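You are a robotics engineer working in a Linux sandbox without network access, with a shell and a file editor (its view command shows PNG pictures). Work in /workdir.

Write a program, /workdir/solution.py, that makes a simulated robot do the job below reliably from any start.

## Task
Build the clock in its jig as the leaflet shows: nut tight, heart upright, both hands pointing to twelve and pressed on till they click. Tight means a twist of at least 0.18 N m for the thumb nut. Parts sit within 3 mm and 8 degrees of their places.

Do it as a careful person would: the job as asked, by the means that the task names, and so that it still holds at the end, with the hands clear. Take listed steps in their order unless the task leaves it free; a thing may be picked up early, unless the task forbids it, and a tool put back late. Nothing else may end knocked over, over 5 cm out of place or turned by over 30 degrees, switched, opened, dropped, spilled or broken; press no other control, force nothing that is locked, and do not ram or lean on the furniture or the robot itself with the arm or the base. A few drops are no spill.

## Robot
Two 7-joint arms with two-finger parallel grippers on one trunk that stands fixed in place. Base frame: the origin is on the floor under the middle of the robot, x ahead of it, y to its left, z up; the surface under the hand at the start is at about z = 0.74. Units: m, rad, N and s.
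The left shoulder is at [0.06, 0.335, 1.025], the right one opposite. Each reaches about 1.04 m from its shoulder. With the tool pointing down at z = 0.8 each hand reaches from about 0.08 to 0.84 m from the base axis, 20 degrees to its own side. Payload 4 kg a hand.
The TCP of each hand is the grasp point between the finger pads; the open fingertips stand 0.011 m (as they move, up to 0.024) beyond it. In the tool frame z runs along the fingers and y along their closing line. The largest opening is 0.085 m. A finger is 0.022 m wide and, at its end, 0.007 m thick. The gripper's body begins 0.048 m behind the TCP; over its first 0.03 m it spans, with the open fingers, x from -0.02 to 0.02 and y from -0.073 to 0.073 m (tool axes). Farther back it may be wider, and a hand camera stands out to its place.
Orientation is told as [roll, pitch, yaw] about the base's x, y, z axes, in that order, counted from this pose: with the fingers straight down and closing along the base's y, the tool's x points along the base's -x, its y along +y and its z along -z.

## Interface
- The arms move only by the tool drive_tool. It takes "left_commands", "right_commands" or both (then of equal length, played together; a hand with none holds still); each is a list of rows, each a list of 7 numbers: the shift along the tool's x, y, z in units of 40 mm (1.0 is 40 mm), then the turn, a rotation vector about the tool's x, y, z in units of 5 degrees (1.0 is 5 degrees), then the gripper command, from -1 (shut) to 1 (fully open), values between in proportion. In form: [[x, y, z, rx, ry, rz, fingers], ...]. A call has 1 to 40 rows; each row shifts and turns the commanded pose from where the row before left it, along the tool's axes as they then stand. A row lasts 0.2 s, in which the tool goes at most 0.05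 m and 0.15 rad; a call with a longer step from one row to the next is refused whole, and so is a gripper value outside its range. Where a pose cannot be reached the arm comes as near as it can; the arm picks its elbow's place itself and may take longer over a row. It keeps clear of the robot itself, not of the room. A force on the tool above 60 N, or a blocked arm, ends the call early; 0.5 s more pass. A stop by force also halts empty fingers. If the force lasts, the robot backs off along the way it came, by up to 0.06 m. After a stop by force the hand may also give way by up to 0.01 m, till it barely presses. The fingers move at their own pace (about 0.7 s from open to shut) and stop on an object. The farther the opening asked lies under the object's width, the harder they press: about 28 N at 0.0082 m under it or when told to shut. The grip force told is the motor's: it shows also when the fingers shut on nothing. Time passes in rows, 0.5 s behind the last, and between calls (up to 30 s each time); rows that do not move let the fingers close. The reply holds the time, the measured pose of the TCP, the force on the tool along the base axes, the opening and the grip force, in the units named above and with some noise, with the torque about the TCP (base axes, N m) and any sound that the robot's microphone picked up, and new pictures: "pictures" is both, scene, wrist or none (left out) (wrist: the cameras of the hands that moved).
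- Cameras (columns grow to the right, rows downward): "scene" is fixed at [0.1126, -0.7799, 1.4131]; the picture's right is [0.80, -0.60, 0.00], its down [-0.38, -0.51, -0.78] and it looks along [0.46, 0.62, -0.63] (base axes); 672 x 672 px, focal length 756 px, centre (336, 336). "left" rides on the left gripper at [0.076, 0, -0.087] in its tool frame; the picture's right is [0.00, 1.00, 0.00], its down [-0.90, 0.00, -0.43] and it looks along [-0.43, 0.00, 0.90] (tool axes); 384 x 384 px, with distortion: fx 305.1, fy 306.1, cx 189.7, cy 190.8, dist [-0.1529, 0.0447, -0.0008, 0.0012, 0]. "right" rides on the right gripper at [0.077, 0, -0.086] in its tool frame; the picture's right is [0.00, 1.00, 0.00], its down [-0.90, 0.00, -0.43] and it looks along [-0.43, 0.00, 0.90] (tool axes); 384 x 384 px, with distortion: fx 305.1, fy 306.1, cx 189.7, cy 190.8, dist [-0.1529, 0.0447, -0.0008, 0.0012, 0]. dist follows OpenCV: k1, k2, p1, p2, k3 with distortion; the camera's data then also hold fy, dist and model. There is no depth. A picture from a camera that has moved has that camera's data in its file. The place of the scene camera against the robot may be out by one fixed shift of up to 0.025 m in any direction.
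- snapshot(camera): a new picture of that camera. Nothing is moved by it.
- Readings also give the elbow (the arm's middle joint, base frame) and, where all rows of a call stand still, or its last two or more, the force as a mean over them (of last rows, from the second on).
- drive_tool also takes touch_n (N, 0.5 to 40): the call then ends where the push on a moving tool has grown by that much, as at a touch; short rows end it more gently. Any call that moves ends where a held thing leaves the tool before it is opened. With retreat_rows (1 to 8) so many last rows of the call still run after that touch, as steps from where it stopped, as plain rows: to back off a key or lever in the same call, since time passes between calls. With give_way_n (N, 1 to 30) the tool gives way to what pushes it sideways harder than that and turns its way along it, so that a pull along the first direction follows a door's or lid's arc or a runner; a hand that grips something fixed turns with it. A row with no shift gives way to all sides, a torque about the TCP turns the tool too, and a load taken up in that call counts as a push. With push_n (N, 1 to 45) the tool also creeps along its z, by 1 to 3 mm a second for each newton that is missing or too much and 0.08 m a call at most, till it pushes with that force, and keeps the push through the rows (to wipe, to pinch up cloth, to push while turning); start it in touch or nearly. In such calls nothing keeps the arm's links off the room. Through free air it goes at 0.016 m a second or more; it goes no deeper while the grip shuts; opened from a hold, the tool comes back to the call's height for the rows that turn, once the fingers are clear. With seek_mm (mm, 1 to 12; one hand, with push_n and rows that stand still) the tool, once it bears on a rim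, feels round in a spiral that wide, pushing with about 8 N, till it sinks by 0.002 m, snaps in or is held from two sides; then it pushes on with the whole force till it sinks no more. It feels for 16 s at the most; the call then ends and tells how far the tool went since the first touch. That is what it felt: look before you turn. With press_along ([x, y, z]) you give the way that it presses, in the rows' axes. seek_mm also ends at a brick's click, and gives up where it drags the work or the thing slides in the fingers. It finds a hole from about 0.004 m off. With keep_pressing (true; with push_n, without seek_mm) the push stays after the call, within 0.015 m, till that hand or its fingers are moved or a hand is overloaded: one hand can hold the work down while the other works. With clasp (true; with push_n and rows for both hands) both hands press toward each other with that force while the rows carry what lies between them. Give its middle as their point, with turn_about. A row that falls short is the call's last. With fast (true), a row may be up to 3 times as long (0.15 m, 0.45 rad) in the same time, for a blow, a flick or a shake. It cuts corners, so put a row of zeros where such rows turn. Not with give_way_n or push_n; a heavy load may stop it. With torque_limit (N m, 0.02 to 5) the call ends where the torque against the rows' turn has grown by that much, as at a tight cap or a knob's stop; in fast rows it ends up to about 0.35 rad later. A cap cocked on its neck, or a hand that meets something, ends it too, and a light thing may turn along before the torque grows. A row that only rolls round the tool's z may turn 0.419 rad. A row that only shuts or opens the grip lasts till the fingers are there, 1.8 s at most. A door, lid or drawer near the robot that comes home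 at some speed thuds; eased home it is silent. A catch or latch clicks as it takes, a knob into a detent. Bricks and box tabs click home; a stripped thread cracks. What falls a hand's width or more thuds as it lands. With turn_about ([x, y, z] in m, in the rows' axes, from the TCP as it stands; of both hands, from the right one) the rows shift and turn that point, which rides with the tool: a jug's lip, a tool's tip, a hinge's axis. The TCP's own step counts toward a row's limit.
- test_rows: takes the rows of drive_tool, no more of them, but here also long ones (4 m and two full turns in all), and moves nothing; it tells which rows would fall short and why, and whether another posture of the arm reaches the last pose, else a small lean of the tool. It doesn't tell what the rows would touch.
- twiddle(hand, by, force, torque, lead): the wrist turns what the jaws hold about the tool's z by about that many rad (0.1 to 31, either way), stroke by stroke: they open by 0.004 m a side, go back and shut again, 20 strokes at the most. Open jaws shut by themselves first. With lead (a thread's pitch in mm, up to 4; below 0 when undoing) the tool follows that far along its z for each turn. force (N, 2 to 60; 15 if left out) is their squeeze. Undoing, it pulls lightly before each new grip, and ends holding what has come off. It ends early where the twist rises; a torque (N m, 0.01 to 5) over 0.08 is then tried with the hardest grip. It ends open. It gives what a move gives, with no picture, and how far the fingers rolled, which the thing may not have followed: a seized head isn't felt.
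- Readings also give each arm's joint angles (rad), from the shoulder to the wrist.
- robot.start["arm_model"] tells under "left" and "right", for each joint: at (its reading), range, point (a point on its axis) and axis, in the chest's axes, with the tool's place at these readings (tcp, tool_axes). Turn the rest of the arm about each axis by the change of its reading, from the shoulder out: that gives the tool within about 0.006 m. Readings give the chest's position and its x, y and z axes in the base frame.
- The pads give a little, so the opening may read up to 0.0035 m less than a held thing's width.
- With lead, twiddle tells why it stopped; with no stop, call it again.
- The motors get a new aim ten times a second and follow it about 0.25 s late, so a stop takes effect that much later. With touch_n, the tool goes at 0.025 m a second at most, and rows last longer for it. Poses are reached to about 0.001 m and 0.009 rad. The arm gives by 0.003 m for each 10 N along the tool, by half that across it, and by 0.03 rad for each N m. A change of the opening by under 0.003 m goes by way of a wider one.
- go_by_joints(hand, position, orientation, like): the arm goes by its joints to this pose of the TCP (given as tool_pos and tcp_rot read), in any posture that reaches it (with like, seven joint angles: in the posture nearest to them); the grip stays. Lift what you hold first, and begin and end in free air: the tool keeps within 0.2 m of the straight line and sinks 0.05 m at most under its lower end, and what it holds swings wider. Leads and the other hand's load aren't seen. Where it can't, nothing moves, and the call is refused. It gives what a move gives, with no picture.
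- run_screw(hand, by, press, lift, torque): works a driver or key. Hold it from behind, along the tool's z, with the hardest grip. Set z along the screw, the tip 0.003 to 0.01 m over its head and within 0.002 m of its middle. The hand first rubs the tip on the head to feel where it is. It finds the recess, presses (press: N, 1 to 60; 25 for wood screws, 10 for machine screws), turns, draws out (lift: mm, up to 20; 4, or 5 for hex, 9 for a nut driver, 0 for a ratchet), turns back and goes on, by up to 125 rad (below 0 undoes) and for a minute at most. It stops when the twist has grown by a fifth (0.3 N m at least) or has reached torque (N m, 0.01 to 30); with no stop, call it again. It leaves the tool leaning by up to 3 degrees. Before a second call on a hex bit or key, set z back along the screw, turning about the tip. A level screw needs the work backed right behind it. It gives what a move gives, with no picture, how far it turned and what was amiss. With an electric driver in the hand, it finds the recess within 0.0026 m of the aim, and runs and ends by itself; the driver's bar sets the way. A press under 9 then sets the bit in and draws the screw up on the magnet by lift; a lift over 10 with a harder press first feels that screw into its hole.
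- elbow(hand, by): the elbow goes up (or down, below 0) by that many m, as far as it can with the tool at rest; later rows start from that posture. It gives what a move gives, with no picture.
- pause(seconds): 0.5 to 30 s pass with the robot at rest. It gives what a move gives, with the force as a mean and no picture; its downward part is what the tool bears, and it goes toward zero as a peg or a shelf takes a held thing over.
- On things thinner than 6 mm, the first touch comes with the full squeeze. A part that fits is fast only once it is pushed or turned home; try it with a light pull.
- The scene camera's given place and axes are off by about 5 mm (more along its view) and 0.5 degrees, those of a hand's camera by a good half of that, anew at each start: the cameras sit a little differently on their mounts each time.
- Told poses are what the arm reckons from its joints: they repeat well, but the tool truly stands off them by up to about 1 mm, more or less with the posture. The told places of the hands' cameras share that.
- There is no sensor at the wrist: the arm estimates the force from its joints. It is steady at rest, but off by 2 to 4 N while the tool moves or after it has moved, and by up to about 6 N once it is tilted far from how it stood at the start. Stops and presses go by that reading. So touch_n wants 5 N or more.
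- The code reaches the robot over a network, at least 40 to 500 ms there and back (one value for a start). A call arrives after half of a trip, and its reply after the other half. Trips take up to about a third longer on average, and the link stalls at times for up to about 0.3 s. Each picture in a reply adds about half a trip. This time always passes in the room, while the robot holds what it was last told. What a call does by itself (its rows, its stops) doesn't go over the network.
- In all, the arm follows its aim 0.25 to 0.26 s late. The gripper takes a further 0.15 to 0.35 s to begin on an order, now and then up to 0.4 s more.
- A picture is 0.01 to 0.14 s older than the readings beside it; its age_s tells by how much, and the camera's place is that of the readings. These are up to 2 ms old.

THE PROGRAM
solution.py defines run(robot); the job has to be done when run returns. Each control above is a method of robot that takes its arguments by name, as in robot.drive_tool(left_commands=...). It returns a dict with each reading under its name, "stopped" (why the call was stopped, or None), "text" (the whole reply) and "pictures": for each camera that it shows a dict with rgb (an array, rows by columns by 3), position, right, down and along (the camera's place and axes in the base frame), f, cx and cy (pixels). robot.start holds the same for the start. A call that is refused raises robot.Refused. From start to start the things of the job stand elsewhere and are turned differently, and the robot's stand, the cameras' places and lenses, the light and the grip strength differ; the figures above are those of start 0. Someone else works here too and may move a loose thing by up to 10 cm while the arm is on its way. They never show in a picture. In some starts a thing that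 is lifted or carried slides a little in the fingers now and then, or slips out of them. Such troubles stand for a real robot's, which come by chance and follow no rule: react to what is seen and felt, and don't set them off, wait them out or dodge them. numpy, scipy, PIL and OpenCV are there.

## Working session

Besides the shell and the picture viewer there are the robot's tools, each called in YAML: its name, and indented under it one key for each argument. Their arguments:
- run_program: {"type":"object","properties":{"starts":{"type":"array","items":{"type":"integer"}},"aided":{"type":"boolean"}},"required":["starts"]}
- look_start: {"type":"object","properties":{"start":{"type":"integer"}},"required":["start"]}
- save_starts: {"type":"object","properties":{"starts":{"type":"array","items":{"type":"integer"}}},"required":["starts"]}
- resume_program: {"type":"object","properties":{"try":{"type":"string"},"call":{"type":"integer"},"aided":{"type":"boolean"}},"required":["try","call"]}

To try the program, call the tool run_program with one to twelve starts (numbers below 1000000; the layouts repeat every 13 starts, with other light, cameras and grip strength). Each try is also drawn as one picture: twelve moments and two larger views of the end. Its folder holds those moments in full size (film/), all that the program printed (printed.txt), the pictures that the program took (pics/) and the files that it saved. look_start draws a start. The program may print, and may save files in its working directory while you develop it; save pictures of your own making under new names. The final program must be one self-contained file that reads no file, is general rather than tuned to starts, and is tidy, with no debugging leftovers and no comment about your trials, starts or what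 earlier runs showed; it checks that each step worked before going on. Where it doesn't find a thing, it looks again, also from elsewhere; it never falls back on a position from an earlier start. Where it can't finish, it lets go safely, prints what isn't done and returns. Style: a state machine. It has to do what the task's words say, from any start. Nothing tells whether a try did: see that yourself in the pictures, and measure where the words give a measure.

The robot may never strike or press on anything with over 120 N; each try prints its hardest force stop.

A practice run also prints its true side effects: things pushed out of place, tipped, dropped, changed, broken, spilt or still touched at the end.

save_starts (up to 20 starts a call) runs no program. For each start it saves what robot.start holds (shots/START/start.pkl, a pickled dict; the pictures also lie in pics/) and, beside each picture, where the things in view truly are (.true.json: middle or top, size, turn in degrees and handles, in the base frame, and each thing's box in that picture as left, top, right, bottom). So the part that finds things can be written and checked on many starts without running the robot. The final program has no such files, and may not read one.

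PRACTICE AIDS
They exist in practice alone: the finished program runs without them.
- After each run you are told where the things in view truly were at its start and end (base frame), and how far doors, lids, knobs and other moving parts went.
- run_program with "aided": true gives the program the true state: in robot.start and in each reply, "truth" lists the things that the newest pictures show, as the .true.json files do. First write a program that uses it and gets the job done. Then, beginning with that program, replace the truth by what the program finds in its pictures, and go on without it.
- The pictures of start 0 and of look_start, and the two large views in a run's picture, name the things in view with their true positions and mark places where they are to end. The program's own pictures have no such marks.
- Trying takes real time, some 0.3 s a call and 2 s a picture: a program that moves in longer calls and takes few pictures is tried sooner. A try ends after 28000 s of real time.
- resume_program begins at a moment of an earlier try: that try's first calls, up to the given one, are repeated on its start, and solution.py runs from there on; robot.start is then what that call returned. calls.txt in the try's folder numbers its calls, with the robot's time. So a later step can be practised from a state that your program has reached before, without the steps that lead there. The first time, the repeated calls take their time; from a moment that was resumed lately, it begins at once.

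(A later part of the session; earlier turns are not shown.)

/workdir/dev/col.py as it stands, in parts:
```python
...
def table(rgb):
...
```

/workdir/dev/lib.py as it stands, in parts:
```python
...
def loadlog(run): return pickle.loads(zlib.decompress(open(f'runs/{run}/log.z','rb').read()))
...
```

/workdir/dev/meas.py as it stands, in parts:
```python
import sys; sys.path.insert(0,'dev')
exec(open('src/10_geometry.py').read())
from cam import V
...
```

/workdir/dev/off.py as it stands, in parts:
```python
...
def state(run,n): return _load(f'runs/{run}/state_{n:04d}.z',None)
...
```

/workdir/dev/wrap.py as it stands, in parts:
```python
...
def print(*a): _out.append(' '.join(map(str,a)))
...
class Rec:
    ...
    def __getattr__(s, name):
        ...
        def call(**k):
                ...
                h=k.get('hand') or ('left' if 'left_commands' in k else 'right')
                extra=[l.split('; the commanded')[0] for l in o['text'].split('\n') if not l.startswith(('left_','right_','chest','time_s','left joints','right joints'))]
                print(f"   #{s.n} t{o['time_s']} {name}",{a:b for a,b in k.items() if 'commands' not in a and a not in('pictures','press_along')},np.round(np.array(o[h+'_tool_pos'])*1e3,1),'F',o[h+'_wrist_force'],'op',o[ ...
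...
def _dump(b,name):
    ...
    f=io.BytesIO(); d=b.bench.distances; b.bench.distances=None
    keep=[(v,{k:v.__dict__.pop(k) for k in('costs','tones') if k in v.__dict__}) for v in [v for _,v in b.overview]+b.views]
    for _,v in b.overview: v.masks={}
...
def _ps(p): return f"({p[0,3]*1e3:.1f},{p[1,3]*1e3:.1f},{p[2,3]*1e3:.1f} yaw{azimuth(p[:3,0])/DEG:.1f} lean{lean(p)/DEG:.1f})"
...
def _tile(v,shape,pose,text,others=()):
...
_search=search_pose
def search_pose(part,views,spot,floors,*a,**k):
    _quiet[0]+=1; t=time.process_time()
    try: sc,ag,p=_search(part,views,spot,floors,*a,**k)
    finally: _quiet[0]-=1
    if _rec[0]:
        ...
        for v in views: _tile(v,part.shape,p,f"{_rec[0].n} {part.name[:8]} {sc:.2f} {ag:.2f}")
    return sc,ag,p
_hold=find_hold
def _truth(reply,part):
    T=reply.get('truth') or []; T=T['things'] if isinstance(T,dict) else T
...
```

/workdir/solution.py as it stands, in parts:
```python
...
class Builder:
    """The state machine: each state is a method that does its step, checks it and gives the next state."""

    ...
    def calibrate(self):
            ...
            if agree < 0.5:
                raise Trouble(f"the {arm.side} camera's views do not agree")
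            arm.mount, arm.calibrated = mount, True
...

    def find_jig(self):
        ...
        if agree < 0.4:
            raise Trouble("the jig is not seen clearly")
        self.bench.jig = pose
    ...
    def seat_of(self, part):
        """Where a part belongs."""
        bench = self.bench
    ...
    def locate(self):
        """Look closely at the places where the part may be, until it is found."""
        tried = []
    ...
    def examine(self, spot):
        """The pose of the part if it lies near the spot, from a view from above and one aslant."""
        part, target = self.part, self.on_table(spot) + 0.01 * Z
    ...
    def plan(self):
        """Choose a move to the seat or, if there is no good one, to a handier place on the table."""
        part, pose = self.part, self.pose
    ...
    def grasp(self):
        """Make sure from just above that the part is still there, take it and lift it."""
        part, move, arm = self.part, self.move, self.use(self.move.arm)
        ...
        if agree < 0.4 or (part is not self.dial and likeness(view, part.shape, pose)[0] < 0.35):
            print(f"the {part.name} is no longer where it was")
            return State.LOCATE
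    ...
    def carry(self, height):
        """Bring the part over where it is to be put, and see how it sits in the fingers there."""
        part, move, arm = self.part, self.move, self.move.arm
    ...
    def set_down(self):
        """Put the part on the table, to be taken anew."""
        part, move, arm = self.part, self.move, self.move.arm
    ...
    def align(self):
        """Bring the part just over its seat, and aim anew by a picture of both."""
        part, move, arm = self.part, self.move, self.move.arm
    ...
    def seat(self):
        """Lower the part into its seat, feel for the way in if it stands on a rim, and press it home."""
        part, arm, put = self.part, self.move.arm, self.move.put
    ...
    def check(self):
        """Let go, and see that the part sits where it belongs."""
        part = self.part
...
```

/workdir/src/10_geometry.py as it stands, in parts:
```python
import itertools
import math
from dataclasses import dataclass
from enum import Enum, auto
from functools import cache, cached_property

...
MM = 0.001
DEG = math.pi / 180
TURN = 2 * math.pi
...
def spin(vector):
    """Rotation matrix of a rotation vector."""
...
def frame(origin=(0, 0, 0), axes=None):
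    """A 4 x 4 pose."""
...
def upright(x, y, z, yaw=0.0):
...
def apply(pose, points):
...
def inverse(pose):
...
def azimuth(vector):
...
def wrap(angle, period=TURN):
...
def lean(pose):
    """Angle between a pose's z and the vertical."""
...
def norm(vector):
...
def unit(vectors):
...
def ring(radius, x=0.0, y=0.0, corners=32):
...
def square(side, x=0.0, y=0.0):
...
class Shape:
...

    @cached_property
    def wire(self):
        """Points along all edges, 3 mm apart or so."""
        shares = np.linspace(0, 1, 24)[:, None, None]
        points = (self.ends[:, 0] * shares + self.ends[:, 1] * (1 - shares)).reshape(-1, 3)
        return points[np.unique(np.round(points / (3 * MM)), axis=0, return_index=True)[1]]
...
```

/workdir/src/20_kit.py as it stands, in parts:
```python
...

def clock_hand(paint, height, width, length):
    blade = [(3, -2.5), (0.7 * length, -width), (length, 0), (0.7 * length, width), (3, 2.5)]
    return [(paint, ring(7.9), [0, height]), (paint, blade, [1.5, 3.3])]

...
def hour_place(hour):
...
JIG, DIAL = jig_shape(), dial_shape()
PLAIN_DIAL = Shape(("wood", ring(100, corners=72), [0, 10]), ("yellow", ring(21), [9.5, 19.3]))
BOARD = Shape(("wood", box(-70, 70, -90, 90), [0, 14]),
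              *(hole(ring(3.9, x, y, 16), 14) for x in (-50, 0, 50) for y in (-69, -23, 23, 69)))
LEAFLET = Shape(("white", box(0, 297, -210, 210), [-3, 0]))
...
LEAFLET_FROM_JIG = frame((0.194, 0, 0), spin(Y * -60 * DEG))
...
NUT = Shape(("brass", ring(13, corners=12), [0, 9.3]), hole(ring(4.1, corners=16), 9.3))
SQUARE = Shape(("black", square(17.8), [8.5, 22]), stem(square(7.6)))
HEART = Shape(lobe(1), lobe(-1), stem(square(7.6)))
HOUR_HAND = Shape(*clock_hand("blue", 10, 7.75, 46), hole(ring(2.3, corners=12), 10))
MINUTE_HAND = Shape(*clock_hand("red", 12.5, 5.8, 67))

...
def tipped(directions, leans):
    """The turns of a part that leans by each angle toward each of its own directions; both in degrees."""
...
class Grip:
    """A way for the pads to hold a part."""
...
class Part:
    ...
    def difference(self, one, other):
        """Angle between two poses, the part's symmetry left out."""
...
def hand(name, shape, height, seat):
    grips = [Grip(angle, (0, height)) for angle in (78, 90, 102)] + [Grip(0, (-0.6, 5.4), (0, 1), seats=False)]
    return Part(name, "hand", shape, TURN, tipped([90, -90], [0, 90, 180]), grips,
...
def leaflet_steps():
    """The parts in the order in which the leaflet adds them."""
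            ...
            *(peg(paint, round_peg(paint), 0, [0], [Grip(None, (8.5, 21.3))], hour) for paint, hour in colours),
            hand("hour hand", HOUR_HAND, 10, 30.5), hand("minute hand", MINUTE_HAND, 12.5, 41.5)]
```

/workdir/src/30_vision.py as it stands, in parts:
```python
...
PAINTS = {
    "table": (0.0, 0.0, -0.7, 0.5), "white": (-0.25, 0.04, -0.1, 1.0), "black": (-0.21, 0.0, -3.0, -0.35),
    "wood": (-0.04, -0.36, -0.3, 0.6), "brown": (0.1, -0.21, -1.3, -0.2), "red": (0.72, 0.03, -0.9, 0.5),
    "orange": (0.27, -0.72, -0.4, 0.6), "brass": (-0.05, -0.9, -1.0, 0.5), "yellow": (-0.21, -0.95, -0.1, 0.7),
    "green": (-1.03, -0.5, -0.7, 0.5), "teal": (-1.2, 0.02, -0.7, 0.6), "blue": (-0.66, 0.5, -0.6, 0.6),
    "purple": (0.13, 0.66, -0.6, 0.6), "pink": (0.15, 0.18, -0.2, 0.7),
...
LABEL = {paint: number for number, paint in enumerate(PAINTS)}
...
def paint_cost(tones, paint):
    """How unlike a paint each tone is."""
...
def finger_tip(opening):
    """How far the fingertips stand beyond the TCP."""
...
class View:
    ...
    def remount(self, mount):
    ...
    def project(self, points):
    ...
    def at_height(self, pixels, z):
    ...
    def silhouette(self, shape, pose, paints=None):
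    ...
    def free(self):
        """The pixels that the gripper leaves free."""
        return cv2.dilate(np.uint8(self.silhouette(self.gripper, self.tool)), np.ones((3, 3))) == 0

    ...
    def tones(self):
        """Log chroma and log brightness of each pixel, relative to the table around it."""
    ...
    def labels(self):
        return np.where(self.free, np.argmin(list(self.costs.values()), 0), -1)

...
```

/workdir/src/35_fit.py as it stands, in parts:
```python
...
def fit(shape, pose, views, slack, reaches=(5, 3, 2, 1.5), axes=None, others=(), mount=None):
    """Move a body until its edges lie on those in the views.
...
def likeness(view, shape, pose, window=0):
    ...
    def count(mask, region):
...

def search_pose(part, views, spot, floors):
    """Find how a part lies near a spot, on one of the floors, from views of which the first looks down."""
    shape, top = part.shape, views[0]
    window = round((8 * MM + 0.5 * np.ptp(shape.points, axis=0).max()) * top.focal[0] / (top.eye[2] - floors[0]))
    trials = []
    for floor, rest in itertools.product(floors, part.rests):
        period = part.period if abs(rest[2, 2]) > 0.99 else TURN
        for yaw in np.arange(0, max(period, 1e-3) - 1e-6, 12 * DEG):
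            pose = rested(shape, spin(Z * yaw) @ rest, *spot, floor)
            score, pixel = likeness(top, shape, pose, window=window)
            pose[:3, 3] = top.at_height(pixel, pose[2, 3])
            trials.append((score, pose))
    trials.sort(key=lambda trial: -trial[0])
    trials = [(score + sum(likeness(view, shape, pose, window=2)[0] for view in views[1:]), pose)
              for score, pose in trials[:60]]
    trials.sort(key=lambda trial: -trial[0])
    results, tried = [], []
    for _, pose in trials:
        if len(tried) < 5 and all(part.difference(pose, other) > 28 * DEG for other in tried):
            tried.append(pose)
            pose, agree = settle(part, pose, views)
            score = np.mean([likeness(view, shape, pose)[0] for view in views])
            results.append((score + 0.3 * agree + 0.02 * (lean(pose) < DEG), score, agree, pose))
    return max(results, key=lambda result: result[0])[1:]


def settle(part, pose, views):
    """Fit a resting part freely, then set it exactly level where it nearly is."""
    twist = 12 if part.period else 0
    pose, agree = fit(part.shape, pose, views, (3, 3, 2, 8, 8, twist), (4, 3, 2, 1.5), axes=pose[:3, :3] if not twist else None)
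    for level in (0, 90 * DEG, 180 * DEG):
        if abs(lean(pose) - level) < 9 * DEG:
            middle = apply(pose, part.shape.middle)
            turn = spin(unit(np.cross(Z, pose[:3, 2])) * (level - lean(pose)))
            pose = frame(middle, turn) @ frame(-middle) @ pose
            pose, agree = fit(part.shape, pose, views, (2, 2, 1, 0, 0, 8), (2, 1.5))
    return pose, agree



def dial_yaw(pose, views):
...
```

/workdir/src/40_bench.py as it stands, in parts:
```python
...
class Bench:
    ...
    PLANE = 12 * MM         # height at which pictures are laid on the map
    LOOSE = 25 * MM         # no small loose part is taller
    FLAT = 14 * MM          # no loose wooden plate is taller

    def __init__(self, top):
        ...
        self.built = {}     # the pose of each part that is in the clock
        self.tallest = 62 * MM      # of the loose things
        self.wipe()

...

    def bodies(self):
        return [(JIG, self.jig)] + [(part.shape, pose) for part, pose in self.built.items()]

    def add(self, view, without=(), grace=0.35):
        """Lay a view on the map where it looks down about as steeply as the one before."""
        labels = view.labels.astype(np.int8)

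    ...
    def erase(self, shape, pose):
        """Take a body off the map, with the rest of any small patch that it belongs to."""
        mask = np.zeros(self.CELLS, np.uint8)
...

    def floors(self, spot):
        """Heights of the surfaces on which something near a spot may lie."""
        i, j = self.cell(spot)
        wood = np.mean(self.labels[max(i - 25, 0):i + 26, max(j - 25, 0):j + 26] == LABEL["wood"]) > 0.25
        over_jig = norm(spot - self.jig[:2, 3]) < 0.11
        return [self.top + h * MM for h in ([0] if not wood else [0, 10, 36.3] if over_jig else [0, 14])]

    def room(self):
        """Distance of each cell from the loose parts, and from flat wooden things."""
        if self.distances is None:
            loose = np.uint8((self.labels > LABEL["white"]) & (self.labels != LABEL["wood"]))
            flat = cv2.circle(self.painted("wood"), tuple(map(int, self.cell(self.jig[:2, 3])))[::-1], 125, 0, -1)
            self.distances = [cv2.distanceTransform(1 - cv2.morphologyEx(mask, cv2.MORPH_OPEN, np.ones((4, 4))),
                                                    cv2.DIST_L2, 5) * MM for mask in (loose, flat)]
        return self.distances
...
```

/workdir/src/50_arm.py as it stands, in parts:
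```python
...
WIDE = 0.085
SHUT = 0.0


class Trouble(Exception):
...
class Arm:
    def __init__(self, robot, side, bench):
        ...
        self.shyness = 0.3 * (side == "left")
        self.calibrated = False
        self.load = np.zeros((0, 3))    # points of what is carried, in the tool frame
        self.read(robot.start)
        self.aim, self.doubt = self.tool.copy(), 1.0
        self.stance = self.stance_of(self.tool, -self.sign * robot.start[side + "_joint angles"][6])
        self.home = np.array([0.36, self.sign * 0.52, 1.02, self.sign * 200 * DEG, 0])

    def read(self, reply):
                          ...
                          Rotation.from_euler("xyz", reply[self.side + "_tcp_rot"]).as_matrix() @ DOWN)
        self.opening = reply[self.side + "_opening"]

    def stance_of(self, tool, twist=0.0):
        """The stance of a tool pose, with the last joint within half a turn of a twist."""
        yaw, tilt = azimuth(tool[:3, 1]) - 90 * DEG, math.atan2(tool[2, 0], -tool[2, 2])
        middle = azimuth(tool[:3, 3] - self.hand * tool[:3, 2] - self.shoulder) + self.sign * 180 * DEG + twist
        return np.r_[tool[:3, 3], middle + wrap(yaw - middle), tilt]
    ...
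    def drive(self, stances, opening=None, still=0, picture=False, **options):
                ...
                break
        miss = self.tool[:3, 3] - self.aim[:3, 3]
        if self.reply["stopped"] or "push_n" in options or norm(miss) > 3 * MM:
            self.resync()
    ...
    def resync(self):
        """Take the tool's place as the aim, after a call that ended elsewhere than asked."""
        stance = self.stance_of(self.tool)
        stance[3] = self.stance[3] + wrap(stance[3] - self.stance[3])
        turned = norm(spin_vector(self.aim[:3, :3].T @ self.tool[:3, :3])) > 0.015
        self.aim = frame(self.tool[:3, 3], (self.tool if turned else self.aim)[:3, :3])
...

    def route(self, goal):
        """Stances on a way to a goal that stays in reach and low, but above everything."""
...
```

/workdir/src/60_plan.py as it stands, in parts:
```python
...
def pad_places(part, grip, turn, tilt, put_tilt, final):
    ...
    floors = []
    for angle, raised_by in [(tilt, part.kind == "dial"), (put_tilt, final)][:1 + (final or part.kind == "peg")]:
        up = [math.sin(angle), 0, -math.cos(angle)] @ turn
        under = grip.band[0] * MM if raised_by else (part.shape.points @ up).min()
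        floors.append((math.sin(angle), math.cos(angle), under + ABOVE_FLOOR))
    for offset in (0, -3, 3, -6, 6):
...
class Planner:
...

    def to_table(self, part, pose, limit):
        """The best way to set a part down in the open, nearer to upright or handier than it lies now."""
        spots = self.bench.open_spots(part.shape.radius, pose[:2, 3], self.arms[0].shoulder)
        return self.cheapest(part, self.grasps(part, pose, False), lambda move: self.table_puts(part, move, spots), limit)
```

```bash
cd /workdir && python3 - <<'P'
import re
def sub(f,a,b,n=1):
    s=open(f).read(); assert s.count(a)>=1,(f,a); open(f,'w').write(s.replace(a,b) if n==0 else s.replace(a,b,n))
k='src/20_kit.py'
sub(k,'''def clock_hand(paint, height, width, length):
    blade = [(3, -2.5), (0.7 * length, -width), (length, 0), (0.7 * length, width), (3, 2.5)]
    return [(paint, ring(7.9), [0, height]), (paint, blade, [1.5, 3.3])]''','''def clock_hand(paint, height, width, length, thickness):
    blade = [(3, -2.5), (0.7 * length, -width), (length, 0), (0.7 * length, width), (3, 2.5)]
    return [(paint, ring(7.95), [0, height]), (paint, blade, [0.3, thickness])]''')
sub(k,'clock_hand("blue", 10, 7.75, 46)','clock_hand("blue", 10.2, 7.9, 46, 3)')
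sub(k,'clock_hand("red", 12.5, 5.8, 67)','clock_hand("red", 12, 6, 68, 2.2)')
sub(k,'square(17.8)','square(17.9)')
sub(k,'hand("hour hand", HOUR_HAND, 10, 30.5), hand("minute hand", MINUTE_HAND, 12.5, 41.5)','hand("hour hand", HOUR_HAND, 10, 29.3), hand("minute hand", MINUTE_HAND, 12, 40)')
sub(k,'Grip(0, (-0.6, 5.4), (0, 1), seats=False)','Grip(0, (0, 7), (0, 1), seats=False)')
v='src/30_vision.py'
sub(v,'''    @cached_property
    def costs(self):
        return {paint: paint_cost(self.tones, paint) for paint in PAINTS}

''','')
sub(v,'np.argmin(list(self.costs.values()), 0), -1)','np.argmin([paint_cost(self.tones, paint) for paint in PAINTS], 0), -1).astype(np.int8)')
sub(v,'self.tool)), np.ones((3, 3))) == 0','self.tool)), np.ones((5, 5))) == 0')
sub('src/40_bench.py','view.labels.astype(np.int8)','view.labels.copy()')

f='src/35_fit.py'
s=open(f).read()
i=s.index('def search_pose')
s=s[:i]+'''def search_pose(part, views, spot, floors):
    """Find how a part lies near a spot, on one of the floors, from views of which the first looks down.

    Gives the pose, the likeness of the colours and the share of edges that agree.
    """
    shape, top = part.shape, views[0]
    window = round((8 * MM + 0.5 * np.ptp(shape.points, axis=0).max()) * top.focal[0] / (top.eye[2] - floors[0]))
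    trials = []
    for floor, rest in itertools.product(floors, part.rests):
        period = part.period if abs(rest[2, 2]) > 0.99 else TURN
        for yaw in np.arange(0, max(period, 1e-3) - 1e-6, 12 * DEG):
            pose = rested(shape, spin(Z * yaw) @ rest, *spot, floor)
            score, pixel = likeness(top, shape, pose, window=window)
            pose[:3, 3] = top.at_height(pixel, pose[2, 3])
            trials.append((score, pose))
    trials.sort(key=lambda trial: -trial[0])
    trials = [(score + sum(likeness(view, shape, pose, window=2)[0] for view in views[1:]), pose)
              for score, pose in trials[:60 * len(floors)]]
    trials.sort(key=lambda trial: -trial[0])
    results, tried = [], []
    for _, pose in trials:
        if len(tried) < 5 and all(part.difference(pose, other) > 28 * DEG for other in tried):
            tried.append(pose)
            pose, agree = settle(part, pose, views)
            score = np.mean([likeness(view, shape, pose)[0] for view in views])
            results.append((score + 0.3 * agree + 0.02 * (lean(pose) < DEG), pose, score, agree))
    _, pose, score, agree = max(results, key=lambda result: result[0])
    gap = min((apply(pose, shape.points)[:, 2].min() - floor for floor in floors), key=abs)
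    if abs(gap) < 4.5 * MM:
        pose, _ = fit(shape, frame(-gap * Z) @ pose, [top], (2, 2, 0, 0, 0, 0), (3, 2, 1.5))
    return pose, score, agree


def settle(part, pose, views):
    """Fit a resting part freely, then set it exactly level where it nearly is."""
    twist = 12 if part.period else 0
    pose, agree = fit(part.shape, pose, views, (3, 3, 2, 8, 8, twist), (4, 3, 2, 1.5), axes=None if twist else pose[:3, :3])
    for level in (0, 90 * DEG, 180 * DEG):
        if abs(lean(pose) - level) < 9 * DEG:
            middle = apply(pose, part.shape.middle)
            turn = spin(unit(np.cross(Z, pose[:3, 2])) * (level - lean(pose)))
            pose = frame(middle, turn) @ frame(-middle) @ pose
            pose, agree = fit(part.shape, pose, views, (2, 2, 1, 0, 0, 8), (2, 1.5))
    return pose, agree


def turned_to_holes(pose, views):
    """Turn a dial till its holes, the one for the pin too, lie on the darkest places of the views."""
    disc = np.vstack([ring(1.8, corners=6), [0, 0]])
    holes = np.array([hour_place(hour) for hour in range(12)] + [[-46, 0]] * 3)
    points = np.c_[(holes[:, None] + disc).reshape(-1, 2), np.full(len(holes) * len(disc), 10)] * MM
    poses = [pose @ upright(0, 0, 0, yaw) for yaw in np.arange(360) * DEG]
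    places = np.array([apply(turned, points) for turned in poses])
    darkness = 0
    for view in views:
        pixels = np.float32(view.project(places))
        dark = np.float32(np.clip(-view.tones[..., 2], 0, 0.8) * view.free)
        darkness = darkness + cv2.remap(dark, pixels[..., 0], pixels[..., 1], cv2.INTER_LINEAR).sum(1)
    return poses[darkness.argmax()]


def fit_dial(start, views, mount=None, tilt=0):
    """The pose of a dial that lies about as at the start, level unless some tilt is allowed, and the agreement."""
    slack = (12, 12, 1 + tilt, tilt, tilt, 0)
    pose, _ = fit(PLAIN_DIAL, start, views, slack, (16, 12, 8, 5, 3, 2), mount=mount)
    return fit(DIAL, turned_to_holes(pose, views), views, (3, 3, 1, tilt / 4, tilt / 4, 2), (4, 3, 2, 1.5), mount=mount)


def search_dial(spot, views):
    """The pose of the dial, lying on the table near a spot or propped on something, and the agreement."""
    best = fit_dial(frame(spot), views)
    for height, turn in itertools.product((14, 28, 44), tipped(range(0, 360, 60), (0, 13))):
        if best[1] < 0.8:
            start = frame(views[0].at_height(views[0].project(spot + 19 * MM * Z), spot[2] + (height + 19) * MM), turn)
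            best = max(best, fit_dial(start @ frame(-19 * MM * Z), views, tilt=8), key=lambda result: result[1])
    return best


def paint_of(view, shape, pose):
    """The paint that a body's first piece is most like in a view."""
    inside = cv2.erode(np.uint8(view.silhouette(shape, pose, shape.paints[:1]) & view.free), np.ones((5, 5))) > 0
    tone = np.median(view.tones[inside], axis=0) if inside.any() else np.zeros(3)
    return min(PAINTS, key=lambda paint: paint_cost(tone, paint))


def find_hold(part, hold, view):
    """How a part sits in the fingers now, wherever it has slid: its pose in the tool frame, and the agreement."""
    axes, held = spin(Z * (azimuth(view.tool[:3, 1]) - 90 * DEG)), view.tool @ hold
    pivot = apply(held, part.shape.middle)
    twists = (0, -11, 11) if part.kind in ("dial", "hand") or part.shape is HEART else (0,)
    slack = (1 if part.kind in ("movement", "dial") else 0.1, 0.6, 3, 1, 5, 6 if len(twists) > 1 else 1)
    results = []
    for sink, pitch, twist in itertools.product((0, 4, 8, 12), (0, -10, 10), twists):
        turn = spin(axes[:, 1] * pitch * DEG) @ spin(held[:3, 2] * twist * DEG)
        start = frame(pivot - sink * MM * Z, turn) @ frame(-pivot) @ held
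        pose, agree = fit(part.shape, start, [view], slack, (10, 6, 3, 2, 1.5), axes=axes)
        slide = norm(apply(pose, part.shape.middle) - pivot) / MM + 0.5 * part.difference(pose, held) / DEG
        colour = 0 if part.kind == "dial" else likeness(view, part.shape, pose)[0]
        results.append((agree + 0.5 * colour - 0.01 * min(slide, 8), pose, agree))
    _, pose, agree = max(results, key=lambda result: result[0])
    return inverse(view.tool) @ pose, agree
'''
open(f,'w').write(s)

b='src/40_bench.py'
sub(b,'''    LOOSE = 25 * MM         # no small loose part is taller
''','''    LOOSE = 25 * MM         # no small loose part is taller
    TALL = 65 * MM          # nor is the movement, or a dial that is propped on something
''')
sub(b,'''        self.tallest = 62 * MM      # of the loose things
''','''        self.tallest = self.TALL
''')
sub(b,'''    def bodies(self):
        return [(JIG, self.jig)] + [(part.shape, pose) for part, pose in self.built.items()]
''','''    def bodies(self, but=None):
        """The jig and the parts in it, as shapes with poses."""
        return [(JIG, self.jig)] + [(part.shape, pose) for part, pose in self.built.items() if part is not but]
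''')
s=open(b).read()
i,j=s.index('    def floors('),s.index('    def room(')
s=s[:i]+'''    def floors(self, spot):
        """Heights of the surfaces on which something near a spot may lie."""
        i, j = self.cell(spot)
        off_centre = norm(spot - self.jig[:2, 3]) / MM
        if off_centre < 100 and len(self.built) >= 2:
            heights = [36.3] + [45.6] * (off_centre < 35) + [0] * (off_centre > 90)
        elif off_centre < 105:
            heights = [0, 10, 20, 26]
        else:
            wood = np.mean(self.labels[max(i - 25, 0):i + 26, max(j - 25, 0):j + 26] == LABEL["wood"])
            heights = [0] + [10, 14] * (wood > 0.25)
        return [self.top + height * MM for height in heights]

'''+s[j:]
s=s.replace('[45.6] * (off_centre < 35) + [0] * (off_centre > 90)','[45.6] * int(off_centre < 35) + [0] * int(off_centre > 90)').replace('[10, 14] * (wood > 0.25)','[10, 14] * int(wood > 0.25)')
s=s.replace('"""Take a body off the map, with the rest of any small patch that it belongs to."""','"""Take a body off the map."""')
open(b,'w').write(s)

a='src/50_arm.py'
sub(a,'''        self.calibrated = False
        self.load = np.zeros((0, 3))    # points of what is carried, in the tool frame
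        self.read(robot.start)
        self.aim, self.doubt = self.tool.copy(), 1.0
        self.stance = self.stance_of(self.tool, -self.sign * robot.start[side + "_joint angles"][6])
''','''        self.load = EMPTY       # points of what is carried, in the tool frame
        self.held = 0.0         # the opening with which it was taken
        self.clicked = False
        self.read(robot.start)
        self.aim, self.stance, self.doubt = self.tool.copy(), self.actual(), 1.0
''')
sub(a,'''SHUT = 0.0
''','''SHUT = 0.0
EMPTY = np.zeros((0, 3))
''')
sub(a,'''        self.opening = reply[self.side + "_opening"]
''','''        self.opening = reply[self.side + "_opening"]
        self.clicked |= re.search(r"heard:.*(snap|click)", reply.get("text", "")) is not None

    def actual(self):
        return self.stance_of(self.tool, -self.sign * self.reply[self.side + "_joint angles"][6])
''')
sub('src/10_geometry.py','import math\n','import math\nimport re\nfrom collections import Counter\n')
sub(a,'''        miss = self.tool[:3, 3] - self.aim[:3, 3]
''','''        if len(self.load) and (self.opening < self.held - 5 * MM or "left the tool" in (self.reply["stopped"] or "")):
            self.load = EMPTY
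            self.resync()
            raise Trouble("it slipped out of the fingers")
        miss = self.tool[:3, 3] - self.aim[:3, 3]
''')
sub(a,'''        stance = self.stance_of(self.tool)
        stance[3] = self.stance[3] + wrap(stance[3] - self.stance[3])
''','''        stance = self.actual()
''')
sub(a,'''    def route(self, goal):''','''    def twiddle(self, angle, torque):
        """Turn what lies between the fingers; tells whether the twist rose to the torque."""
        self.read(self.robot.twiddle(hand=self.side, by=angle, force=15, torque=torque))
        self.resync()
        return "rose to the torque" in (self.reply["stopped"] or "")

    def rise(self, least, picture=False):
        """Go straight up until the hand and its load are above everything."""
        if not self.drive(self.line(self.above(self.stance, least), 0.012), still=int(picture), picture=picture):
            raise Trouble(f"the {self.side} hand does not come up: {self.reply['stopped']}")

    def route(self, goal):''')
sub('src/60_plan.py','''        under = grip.band[0] * MM if raised_by else (part.shape.points @ up).min()
''','''        under = grip.band[0] * MM if raised_by else (part.shape.points @ up).min()
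''')
sub('src/60_plan.py','''    for angle, raised_by in [(tilt, part.kind == "dial"), (put_tilt, final)][:1 + (final or part.kind == "peg")]:
        up = [math.sin(angle), 0, -math.cos(angle)] @ turn
        under = grip.band[0] * MM if raised_by else (part.shape.points @ up).min()
''','''    for angle, putting in [(tilt, False), (put_tilt, True)][:1 + (final or part.kind == "peg")]:
        up = [math.sin(angle), 0, -math.cos(angle)] @ turn
        sunk = final if putting else up[2] > 0.99
        under = grip.band[0] * MM if sunk else (part.shape.points @ up).min()
''')
sub('src/60_plan.py','''    def to_table(self, part, pose, limit):
        """The best way to set a part down in the open, nearer to upright or handier than it lies now."""
        spots = self.bench.open_spots(part.shape.radius, pose[:2, 3], self.arms[0].shoulder)
        return self.cheapest(part, self.grasps(part, pose, False), lambda move: self.table_puts(part, move, spots), limit)
''','''    def to_table(self, part, pose, limit):
        """The best way to set a part down in the open, nearer to upright or handier than it lies now."""
        spots = self.bench.open_spots(part.shape.radius, pose[:2, 3], self.arms[0].shoulder)
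        return self.cheapest(part, self.grasps(part, pose, False), lambda move: self.table_puts(part, move, spots), limit)

    def unload(self, part, move):
        """The best stance in which to set down a part that is in the hand, if there is one."""
        move.put_tilt = np.clip(upright_tilt(move.hold), TILTS[0], TILTS[-1])
        spots = self.bench.open_spots(part.shape.radius, move.arm.stance[:2], self.arms[0].shoulder)
        option = self.best_put(move, self.table_puts(part, move, spots), 50)
        return option and option[1]
''')
P
cat > src/80_build.py <<'P'

# ---------------------------------------------------------------- the job

TABLE_HEIGHT = 0.74
SURVEY_PLACES = {"left": ((0.45, 0.45), (0.75, 0.45), (0.72, 0.15), (0.45, 0.15)),
                 "right": ((0.45, -0.5), (0.72, -0.5), (0.70, -0.15), (0.45, -0.15))}
SURVEY_SHIFTS = ((0, 0), (0.04, 0.12), (-0.04, -0.12))
CALIBRATION_VIEWS = ((0.24, 0, 25), (0.22, 85, 10), (0.22, -85, 10), (0.19, 0, -5))     # distance, twist, tilt
NUT_TORQUE = 0.27
NUT_DOWN = 19.3 * MM    # height of the tight nut above the underside of the dial


class State(Enum):
    SURVEY = auto()
    CALIBRATE = auto()
    FIND_JIG = auto()
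    CHOOSE = auto()
    LOCATE = auto()
    PLAN = auto()
    GRASP = auto()
    SET_DOWN = auto()
    ALIGN = auto()
    SEAT = auto()
    CHECK = auto()
    TIGHTEN = auto()
    INSPECT = auto()
    RECOVER = auto()
    FINISH = auto()
    DONE = auto()


# How often a state may be entered for one part before the job is given up.
PATIENCE = {State.SURVEY: 4, State.LOCATE: 30, State.TIGHTEN: 4, State.INSPECT: 4, State.RECOVER: 14}


class Builder:
    """The state machine: each state is a method that does its step, checks it and gives the next state."""

    def __init__(self, robot):
        self.robot = robot
        self.bench = Bench(TABLE_HEIGHT)
        self.arms = self.right, self.left = [Arm(robot, side, self.bench) for side in ("right", "left")]
        self.planner = Planner(self.arms, self.bench)
        self.steps = leaflet_steps()
        self.movement, self.dial, self.nut = self.steps[:3]
        self.state, self.visits = State.SURVEY, Counter()
        self.arm = self.right       # the arm at work
        self.part = self.pose = self.move = None        # the part in question, where it lies and how it is to be moved
        self.hint = None            # where to look for it first
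        self.overview, self.views = [], []
        self.misses = 0             # seatings that failed since the part was taken
        self.tidied = set()         # parts that were looked at for lying where the dial is to come
        self.ready = self.tight = self.inspected = False

    def run(self):
        while self.state is not State.DONE:
            self.visits[self.state, self.part] += 1
            if self.visits[self.state, self.part] > PATIENCE.get(self.state, math.inf):
                self.state = State.FINISH
            try:
                self.state = getattr(self, self.state.name.lower())()
            except (Trouble, self.robot.Refused) as trouble:
                print(f"{self.state.name}{' ' + self.part.name if self.part else ''}: {trouble}")
                self.state = State.RECOVER

    # ---- helpers

    def use(self, arm):
        """Take an arm to work, with the other one out of the way."""
        if arm is not self.arm and norm(self.arm.stance - self.arm.home) > 0.01:
            self.arm.travel(self.arm.home, WIDE)
        self.arm = arm
        return arm

    def on_table(self, spot):
        return np.r_[spot[:2], self.bench.top]

    def redraw(self):
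        self.bench.wipe()
        for arm, view in self.overview:
            view.remount(arm.mount)
            self.bench.add(view, grace=0)

    def waiting(self):
        return [part for part in self.steps if part not in self.bench.built]

    def seat_of(self, part):
        """Where a part belongs."""
        bench = self.bench
        if part is self.movement:
            return bench.jig @ upright(0, 0, 10 * MM)
        if part is self.dial:
            spindle = bench.built[self.movement][:3, 3]
            return upright(*spindle[:2], bench.jig[2, 3] + 26.3 * MM, azimuth(spindle - apply(bench.jig, [-46 * MM, 0, 0])))
        place = hour_place(part.hour) * MM if part.hour else (0, 0)
        return bench.built[self.dial] @ upright(*place, part.seat * MM)

    def in_place(self, part, pose):
        seat = self.seat_of(part)
        off = pose[:3, 3] - seat[:3, 3]
        turned = lean(pose) if part is self.nut else part.difference(pose, seat)
        return norm(off[:2]) < 2.6 * MM and -9 * MM < off[2] < 2.6 * MM and turned < 5.5 * DEG

    def under_dial(self, points):
        """Whether any of the points is where the dial will cover it or bar the way to it."""
        return np.linalg.norm(points[:, :2] - self.bench.jig[:2, 3], axis=1).min() < 0.106

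    def measure(self, part, views):
        """The pose of a part if the views show it in its place."""
        pose, agree = fit(part.shape, self.seat_of(part), views, (1, 1, 2, 0, 0, 3 * bool(part.period)),
                          others=self.bench.bodies(but=part))
        return pose if agree > 0.5 and self.in_place(part, pose) else None

    def look_at_clock(self, *directions):
        target = self.bench.jig[:3, 3] + 0.03 * Z
        return [self.use(self.right).look(target, 0.21, twist * DEG, tilt * DEG) for twist, tilt in directions]

    def look_again(self, reason, spot):
        print(f"the {self.part.name} {reason}")
        self.hint = spot[:2]
        return State.LOCATE

    def carry(self, height):
        """Bring the part over where it is to be put, and see how it sits in the fingers there."""
        part, move, arm = self.part, self.move, self.arm
        view = arm.travel(arm.above(move.put, height), picture=True)
        hold, agree = find_hold(part, move.hold, view)
        if agree > 0.35:
            move.hold, arm.load = hold, apply(hold, part.shape.points[::3])
        return view, agree > 0.35

    def release(self):
        """Open the fingers a little and go up; gives the view from there."""
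        self.arm.load = EMPTY
        self.arm.grip(min(max(self.arm.opening + 2 * MM, self.move.width) + 6 * MM, WIDE))
        self.arm.rise(0.04, picture=True)
        return self.arm.view()

    # ---- states

    def survey(self):
        """Picture the whole table from above, each time from a little elsewhere."""
        shift = SURVEY_SHIFTS[(self.visits[State.SURVEY, self.part] - 1) % len(SURVEY_SHIFTS)]
        self.overview = [(arm, self.use(arm).look(self.on_table(np.add(place, shift)), 0.4))
                         for arm in (self.left, self.right) for place in SURVEY_PLACES[arm.side]]
        self.redraw()
        if self.ready:
            return State.LOCATE
        self.bench.jig = self.bench.find_plate(JIG, TURN / 2)[1]
        self.bench.leaflet = self.bench.jig @ LEAFLET_FROM_JIG
        return State.CALIBRATE

    def calibrate(self):
        """Find how the hands' cameras sit, each from several views of a large thing."""
        for arm, shapes in ((self.left, (BOARD, JIG)), (self.right, (DIAL, JIG))):
            for shape in shapes:
                _, pose = self.bench.find_plate(shape, DEG if shape is DIAL else TURN / 2)
                views = [self.use(arm).look(pose[:3, 3], distance, twist * DEG, tilt * DEG)
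                         for distance, twist, tilt in CALIBRATION_VIEWS]
                mount = np.zeros(6)
                if shape is DIAL:
                    _, agree = fit_dial(pose, views, mount)
                else:
                    _, agree = fit(shape, pose, views, (12, 12, 1, 0, 0, 5), (16, 12, 8, 5, 3, 2, 1.5), mount=mount)
                if agree > 0.65:
                    arm.mount = mount
                    break
            else:
                raise Trouble(f"the {arm.side} camera's views do not agree")
        self.redraw()
        return State.FIND_JIG

    def find_jig(self):
        """Measure the jig, and the leaflet behind it."""
        pose, views = self.bench.jig, self.look_at_clock((0, 25), (-60, 10))
        pose, agree = max((fit(JIG, pose @ upright(0, 0, 0, turn), views, (6, 6, 1, 0, 0, 4), (8, 5, 3, 2, 1.5))
                           for turn in (0, TURN / 2)), key=lambda result: result[1])
        if agree < 0.5:
            raise Trouble("the jig is not seen clearly")
        self.bench.jig = pose
        self.bench.leaflet, _ = max((fit(LEAFLET, pose @ upright(0, aside * MM, 0) @ LEAFLET_FROM_JIG,
                                         [view for _, view in self.overview], (10, 10, 0, 0, 0, 2), (14, 10, 6, 3))
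                                     for aside in (-30, -15, 0, 15, 30)), key=lambda result: result[1])
        self.redraw()
        self.ready = True
        return State.CHOOSE

    def choose(self):
        """Take up the leaflet's next step, or first a part that the dial would cover."""
        waiting = self.waiting()
        if self.nut not in waiting and not self.tight:
            return State.TIGHTEN
        if not waiting:
            self.part = None
            return State.FINISH if self.inspected else State.INSPECT
        self.part, self.hint = waiting[0], None
        for part in waiting[1:] if self.part is self.dial else ():
            reach = 0.106 + np.ptp(part.shape.points[:, 0]) / 2
            near = [spot for spot in self.bench.spots(part) if norm(spot - self.bench.jig[:2, 3]) < reach]
            if near and part not in self.tidied:
                self.tidied.add(part)
                self.part, self.hint = part, near[0]
                break
        return State.LOCATE

    def locate(self):
        """Look closely at the places where the part may be, until it is found."""
        due, tried = self.part is self.waiting()[0], []
        while len(tried) < (7 if due else 1):
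            if self.hint is not None:
                spots, self.hint = [self.hint], None
            elif self.part is self.dial:
                spots = [self.bench.find_plate(DIAL, DEG)[1][:2, 3]]
            else:
                spots = self.bench.spots(self.part)
            spot = next((spot for spot in spots if all(norm(spot - old) > 0.012 for old in tried)), None)
            if spot is None:
                break
            tried.append(spot)
            self.pose = self.examine(spot)
            if self.pose is not None:
                return State.PLAN
        return State.SURVEY if due else State.CHOOSE

    def examine(self, spot):
        """The pose of the part if it lies near the spot, from a view from above and one aslant."""
        part, floors = self.part, self.bench.floors(spot)
        if part is self.waiting()[0] and norm(self.seat_of(part)[:2, 3] - spot) < part.shape.radius + 5 * MM:
            floors += [self.seat_of(part)[2, 3] + height * MM for height in (0, min(part.entry, 10))]
        target = np.r_[spot, np.mean(floors) + 0.01]
        distance = 0.24 if part in (self.movement, self.dial) else 0.19
        arm = self.use(min(self.arms, key=lambda arm: arm.viewpoint(target, distance)[1] + 40 * arm.shyness))
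        self.views = [arm.look(target, distance)]
        self.bench.add(self.views[0])
        if part is self.dial:
            spot = self.bench.find_plate(DIAL, DEG)[1][:2, 3]
        else:
            spot = min(self.bench.spots(part), key=lambda other: norm(other - spot), default=None)
        if spot is None or norm(spot - target[:2]) > 0.035:
            return None
        slant = min((-5 * DEG, 55 * DEG), key=lambda tilt: arm.viewpoint(target, distance, 0, tilt)[1])
        self.views.append(arm.look(target, distance, 0, slant))
        if part is self.dial:
            pose, agree = search_dial(self.on_table(spot), self.views)
            return pose if agree > 0.6 else None
        pose, score, agree = search_pose(part, self.views, spot, floors)
        return pose if score > 0.45 and agree > 0.45 and paint_of(self.views[0], part.shape, pose) == part.paint else None

    def plan(self):
        """Choose a move to the seat or, if there is no good one, to a handier place on the table."""
        part, pose = self.part, self.pose
        due = part is self.waiting()[0]
        if not due and not self.under_dial(apply(pose, part.shape.points)):
            return State.CHOOSE
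        if due and self.in_place(part, pose) and (part.kind != "hand" or self.move.arm.clicked):
            self.bench.built[part] = pose
            return State.CHOOSE
        self.bench.add(self.views[0], without=[(part.shape, pose)])
        self.move = (due and self.planner.to_seat(part, pose, self.seat_of(part), 6)
                     or self.planner.to_table(part, pose, 25) or self.move and None)
        self.bench.add(self.views[0])
        if self.move is None:
            raise Trouble("there is no way to take it")
        return State.GRASP

    def grasp(self):
        """Make sure from just above that the part is still there, take it and lift it."""
        part, move, arm = self.part, self.move, self.use(self.move.arm)
        self.planner.failed.append(move.grasp)
        view = arm.travel(arm.above(move.grasp, 0.04), move.opening, picture=True)
        pose, agree = fit(part.shape, self.pose, [view], (2, 2, 0.2, 0, 0, 2 * bool(part.period)), (6, 4, 2, 1.5),
                          others=self.bench.bodies())
        if agree < 0.4 or (part is not self.dial and likeness(view, part.shape, pose)[0] < 0.35):
            return self.look_again("is no longer where it was", apply(self.pose, part.shape.middle))
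        if arm.lower(arm.stance_of(pose @ inverse(move.hold))) > 2 * MM:
            raise Trouble("the fingers meet something on the way to it")
        move.hold[(0, 2), 3] = (inverse(arm.tool) @ pose)[(0, 2), 3]
        arm.grip(SHUT)
        if not -5.5 * MM < arm.opening - move.width < 2 * MM:
            raise Trouble(f"the fingers closed to {arm.opening / MM:.0f} mm on it")
        self.planner.failed.pop()
        self.bench.erase(part.shape, pose)
        self.bench.tallest, self.misses = Bench.LOOSE, 0
        arm.load, arm.held, arm.clicked = apply(move.hold, part.shape.points[::3]), arm.opening, False
        arm.rise(0.03)
        return State.ALIGN if move.final else State.SET_DOWN

    def set_down(self):
        """Put the part on the table, to be taken anew."""
        part, move, arm = self.part, self.move, self.arm
        self.carry(0.03)
        put = move.put.copy()
        if abs(upright_tilt(move.hold) - put[4]) < 15 * DEG and part.kind == "peg":
            put[4] = upright_tilt(move.hold)
        arm.lower(raised(put, self.bench.top - MM - arm.points(put)[:, 2].min()))
        self.hint = apply(arm.tool @ move.hold, part.shape.middle)[:2]
        if part is self.movement:
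            self.bench.tallest = Bench.TALL
        self.release()
        return State.LOCATE

    def align(self):
        """Bring the part just over its seat, and aim anew by a picture of both."""
        part, move, arm = self.part, self.move, self.arm
        view, seen = self.carry((part.entry + 12) * MM)
        if not seen:
            raise Trouble("it is not seen clearly in the fingers")
        seat = self.seat_of(part)
        if part is not self.dial:
            shape, known = (JIG, self.bench.jig) if part is self.movement else (DIAL, self.bench.built[self.dial])
            others = [body for body in self.bench.bodies() if body[0] is not shape] + [(part.shape, arm.tool @ move.hold)]
            now, agree = fit(shape, known, [view], (1.5, 1.5, 0.5, 0, 0, 0.4), (6, 4, 2, 1.5), others=others)
            if agree > 0.4:
                seat = now @ inverse(known) @ seat
        move.put = min(seatings(arm, part, move.hold, seat), key=lambda stance: abs(stance[3] - move.put[3]))
        if arm.strain(move.put) > 1.05 or self.planner.crowding(move.put, move.width) > 15:
            raise Trouble("it cannot be seated as it lies in the fingers now")
        over = arm.above(move.put, (part.entry + 8) * MM)
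        arm.drive(arm.line(np.r_[over[:2], max(over[2], arm.stance[2]), over[3:]]))
        return State.SEAT

    def seat(self):
        """Lower the part into its seat, feel for the way in if it stands on a rim, and press it home."""
        part, arm = self.part, self.arm
        arm.lower(raised(self.move.put, -3 * MM))
        if not self.push_home():
            arm.press(10, seek_mm=4)
            if not self.push_home():
                self.misses += 1
                arm.rise(0.02)
                if self.misses >= 3:
                    raise Trouble("it does not go into its seat")
                return State.ALIGN
        if part.force > 8 and not arm.clicked:
            arm.press(part.force)
        return State.CHECK

    def push_home(self):
        """Press the part down for as long as it sinks; tells whether it is at the depth of its seat then."""
        arm = self.arm
        for _ in range(6):
            before = arm.tool[2, 3]
            arm.press(min(self.part.force, 8))
            if arm.tool[2, 3] - self.move.put[2] < 2.5 * MM or arm.clicked and self.part.kind == "hand":
                return True
            if before - arm.tool[2, 3] < 2 * MM:
                break
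        return False

    def check(self):
        """Let go, and see that the part sits where it belongs."""
        part, views = self.part, [self.release()]
        if part in (self.movement, self.dial):
            views = self.look_at_clock((0, 25), (-60, 5))
        pose = self.measure(part, views)
        if pose is None or part.kind == "hand" and not self.arm.clicked:
            return self.look_again("is not seen to be in its place", self.seat_of(part)[:3, 3])
        self.bench.built[part] = pose
        return State.CHOOSE

    def tighten(self):
        """Run the nut down its thread with the fingers, till it has twice taken the full twist."""
        arm, dial = self.use(self.right), self.bench.built[self.dial]
        stance = arm.stance_of(tool_pose([*apply(dial, [0, 0, NUT_DOWN + finger_tip(0.025) + 2.7 * MM]), math.pi, 0]))
        arm.travel(arm.above(stance, 0.03), 0.036)
        if arm.lower(stance) > 2 * MM:
            raise Trouble("the fingers meet something on the way to it")
        if self.visits[State.TIGHTEN, self.part] > 1:
            arm.twiddle(-4, NUT_TORQUE * 2)
        stops = 0
        for _ in range(5):
            stops = stops + 1 if arm.twiddle(31, NUT_TORQUE) else 0
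            if stops == 2:
                break
        arm.grip(0.04)
        arm.rise(0.04)
        views = self.look_at_clock((0, 25), (-60, -5))
        down = dial @ upright(0, 0, NUT_DOWN)
        pose, agree = max((fit(NUT, down @ upright(0, 0, height * MM, yaw * DEG), views, (1, 1, 2, 0, 0, 10))
                           for height in (0, 3, 6) for yaw in (0, 15)), key=lambda result: result[1])
        if stops < 2 or agree < 0.4 or pose[2, 3] - down[2, 3] > 2.5 * MM:
            raise Trouble("it is not down and tight")
        now = self.measure(self.dial, views)
        self.bench.built.update({self.nut: down, self.dial: dial if now is None else now})
        self.tight = True
        return State.CHOOSE

    def inspect(self):
        """Look the whole clock over, and take up again any peg or hand that is not in its place."""
        views = self.look_at_clock((0, 25), (-70, 0), (70, 0))
        astray = [part for part in self.steps[3:] if self.measure(part, views) is None]
        for part in astray:
            print(f"the {part.name} is not seen to be in its place")
            del self.bench.built[part]
        self.bench.add(views[0])
        self.inspected = not astray
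        return State.CHOOSE

    def recover(self):
        """Get the hand clear; then set down what it holds, or look around where things went wrong."""
        arm = self.arm
        arm.resync()
        if len(arm.load):
            arm.rise(0.01)
            self.move.put = self.planner.unload(self.part, self.move)
            if self.move.put is not None:
                return State.SET_DOWN
            self.put_down_here()
        if self.part in (self.movement, self.dial):
            self.bench.tallest = Bench.TALL
        arm.grip(min(max(arm.opening + 6 * MM, 0.02), WIDE))
        arm.rise(0.02)
        if not self.ready:
            return State.SURVEY
        if self.part not in self.waiting():
            return State.CHOOSE
        self.bench.add(arm.look(self.on_table(arm.stance), 0.3), grace=1)
        return State.LOCATE

    def put_down_here(self):
        """Lower what is held onto whatever is under it, and let go."""
        arm = self.arm
        arm.lower(raised(arm.stance, self.bench.top - arm.points(arm.stance)[:, 2].min()))
        self.release()

    def finish(self):
        """Let go, take the hands away and tell what is left undone."""
        try:
            if len(self.arm.load):
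                self.put_down_here()
            for arm in (self.arm, *self.arms):
                if norm(arm.stance - arm.home) > 0.01:
                    arm.travel(arm.home, WIDE)
        except (Trouble, self.robot.Refused) as trouble:
            print(f"the hands are not clear: {trouble}")
        undone = [f"fit the {part.name}" for part in self.waiting()] + ["tighten the nut"] * (not self.tight)
        print("Not done: " + ", ".join(undone) if undone else "The clock is built.")
        return State.DONE


def run(robot):
    Builder(robot).run()
P
python3 - <<'P'
def sub(f,a,b,n=1):
    s=open(f).read(); assert s.count(a)>=1,(f,a); open(f,'w').write(s.replace(a,b) if n==0 else s.replace(a,b,n))
f='/workdir/src/80_build.py'
sub(f,'''        self.move = (due and self.planner.to_seat(part, pose, self.seat_of(part), 6)
                     or self.planner.to_table(part, pose, 25) or self.move and None)
        self.bench.add(self.views[0])
        if self.move is None:
            raise Trouble("there is no way to take it")
        return''','''        move = due and self.planner.to_seat(part, pose, self.seat_of(part), 6) or self.planner.to_table(part, pose, 25)
        self.bench.add(self.views[0])
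        if move is None:
            raise Trouble("there is no way to take it")
        self.move = move
        return''')
w='/workdir/dev/wrap.py'
sub(w,"try: sc,ag,p=_search(","try: p,sc,ag=_search(")
sub(w,"    return sc,ag,p\n","    return p,sc,ag\n")
sub(w,"for k in('costs','tones')","for k in('tones',)")
sub(w,"_hold=find_hold\n",'''_sdial=search_dial
def search_dial(spot,views):
    _quiet[0]+=1; t=time.process_time()
    try: p,ag=_sdial(spot,views)
    finally: _quiet[0]-=1
    if _rec[0]:
        print(f"   #{_rec[0].n} search dial {_ps(p)} ag {ag:.2f} {time.process_time()-t:.1f}s"); _tile(views[-1],DIAL,p,f"{_rec[0].n} dial {ag:.2f}")
    return p,ag
_hold=find_hold
''')
sub(w,"if l.startswith(('left_'" if False else "if not l.startswith(('left_','right_','chest','time_s','left joints','right joints'))","if not l.startswith(('left_','right_','chest','time_s','left joints','right joints','truth'))")
P
cat > dev/t5.py <<'P'
exec(open('dev/off.py').read())
L=[l for l in loadlog('008_start0')]
print([(l['n'],l['tag'],'hold' in l) for l in L if l['n']>22])
P
python3 dev/t5.py; ./build.sh; python3 -m pyflakes solution.py 2>/dev/null | head
```

```text
[(23, 'locate movement', False), (24, 'locate movement', False), (25, 'locate movement', False), (27, 'grasp movement', False), (31, 'align movement', False), (37, 'check movement', False), (38, 'check movement', False), (39, 'check movement', False), (40, 'locate dial', False), (41, 'locate dial', False), (43, 'grasp dial', False), (47, 'align dial', False), (53, 'check dial', False), (54, 'check dial', False), (55, 'check dial', False), (56, 'locate thumb nut', False), (57, 'locate thumb nut', False), (58, 'grasp thumb nut', False), (62, 'set_down thumb nut', False)]
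1837 solution.py
```

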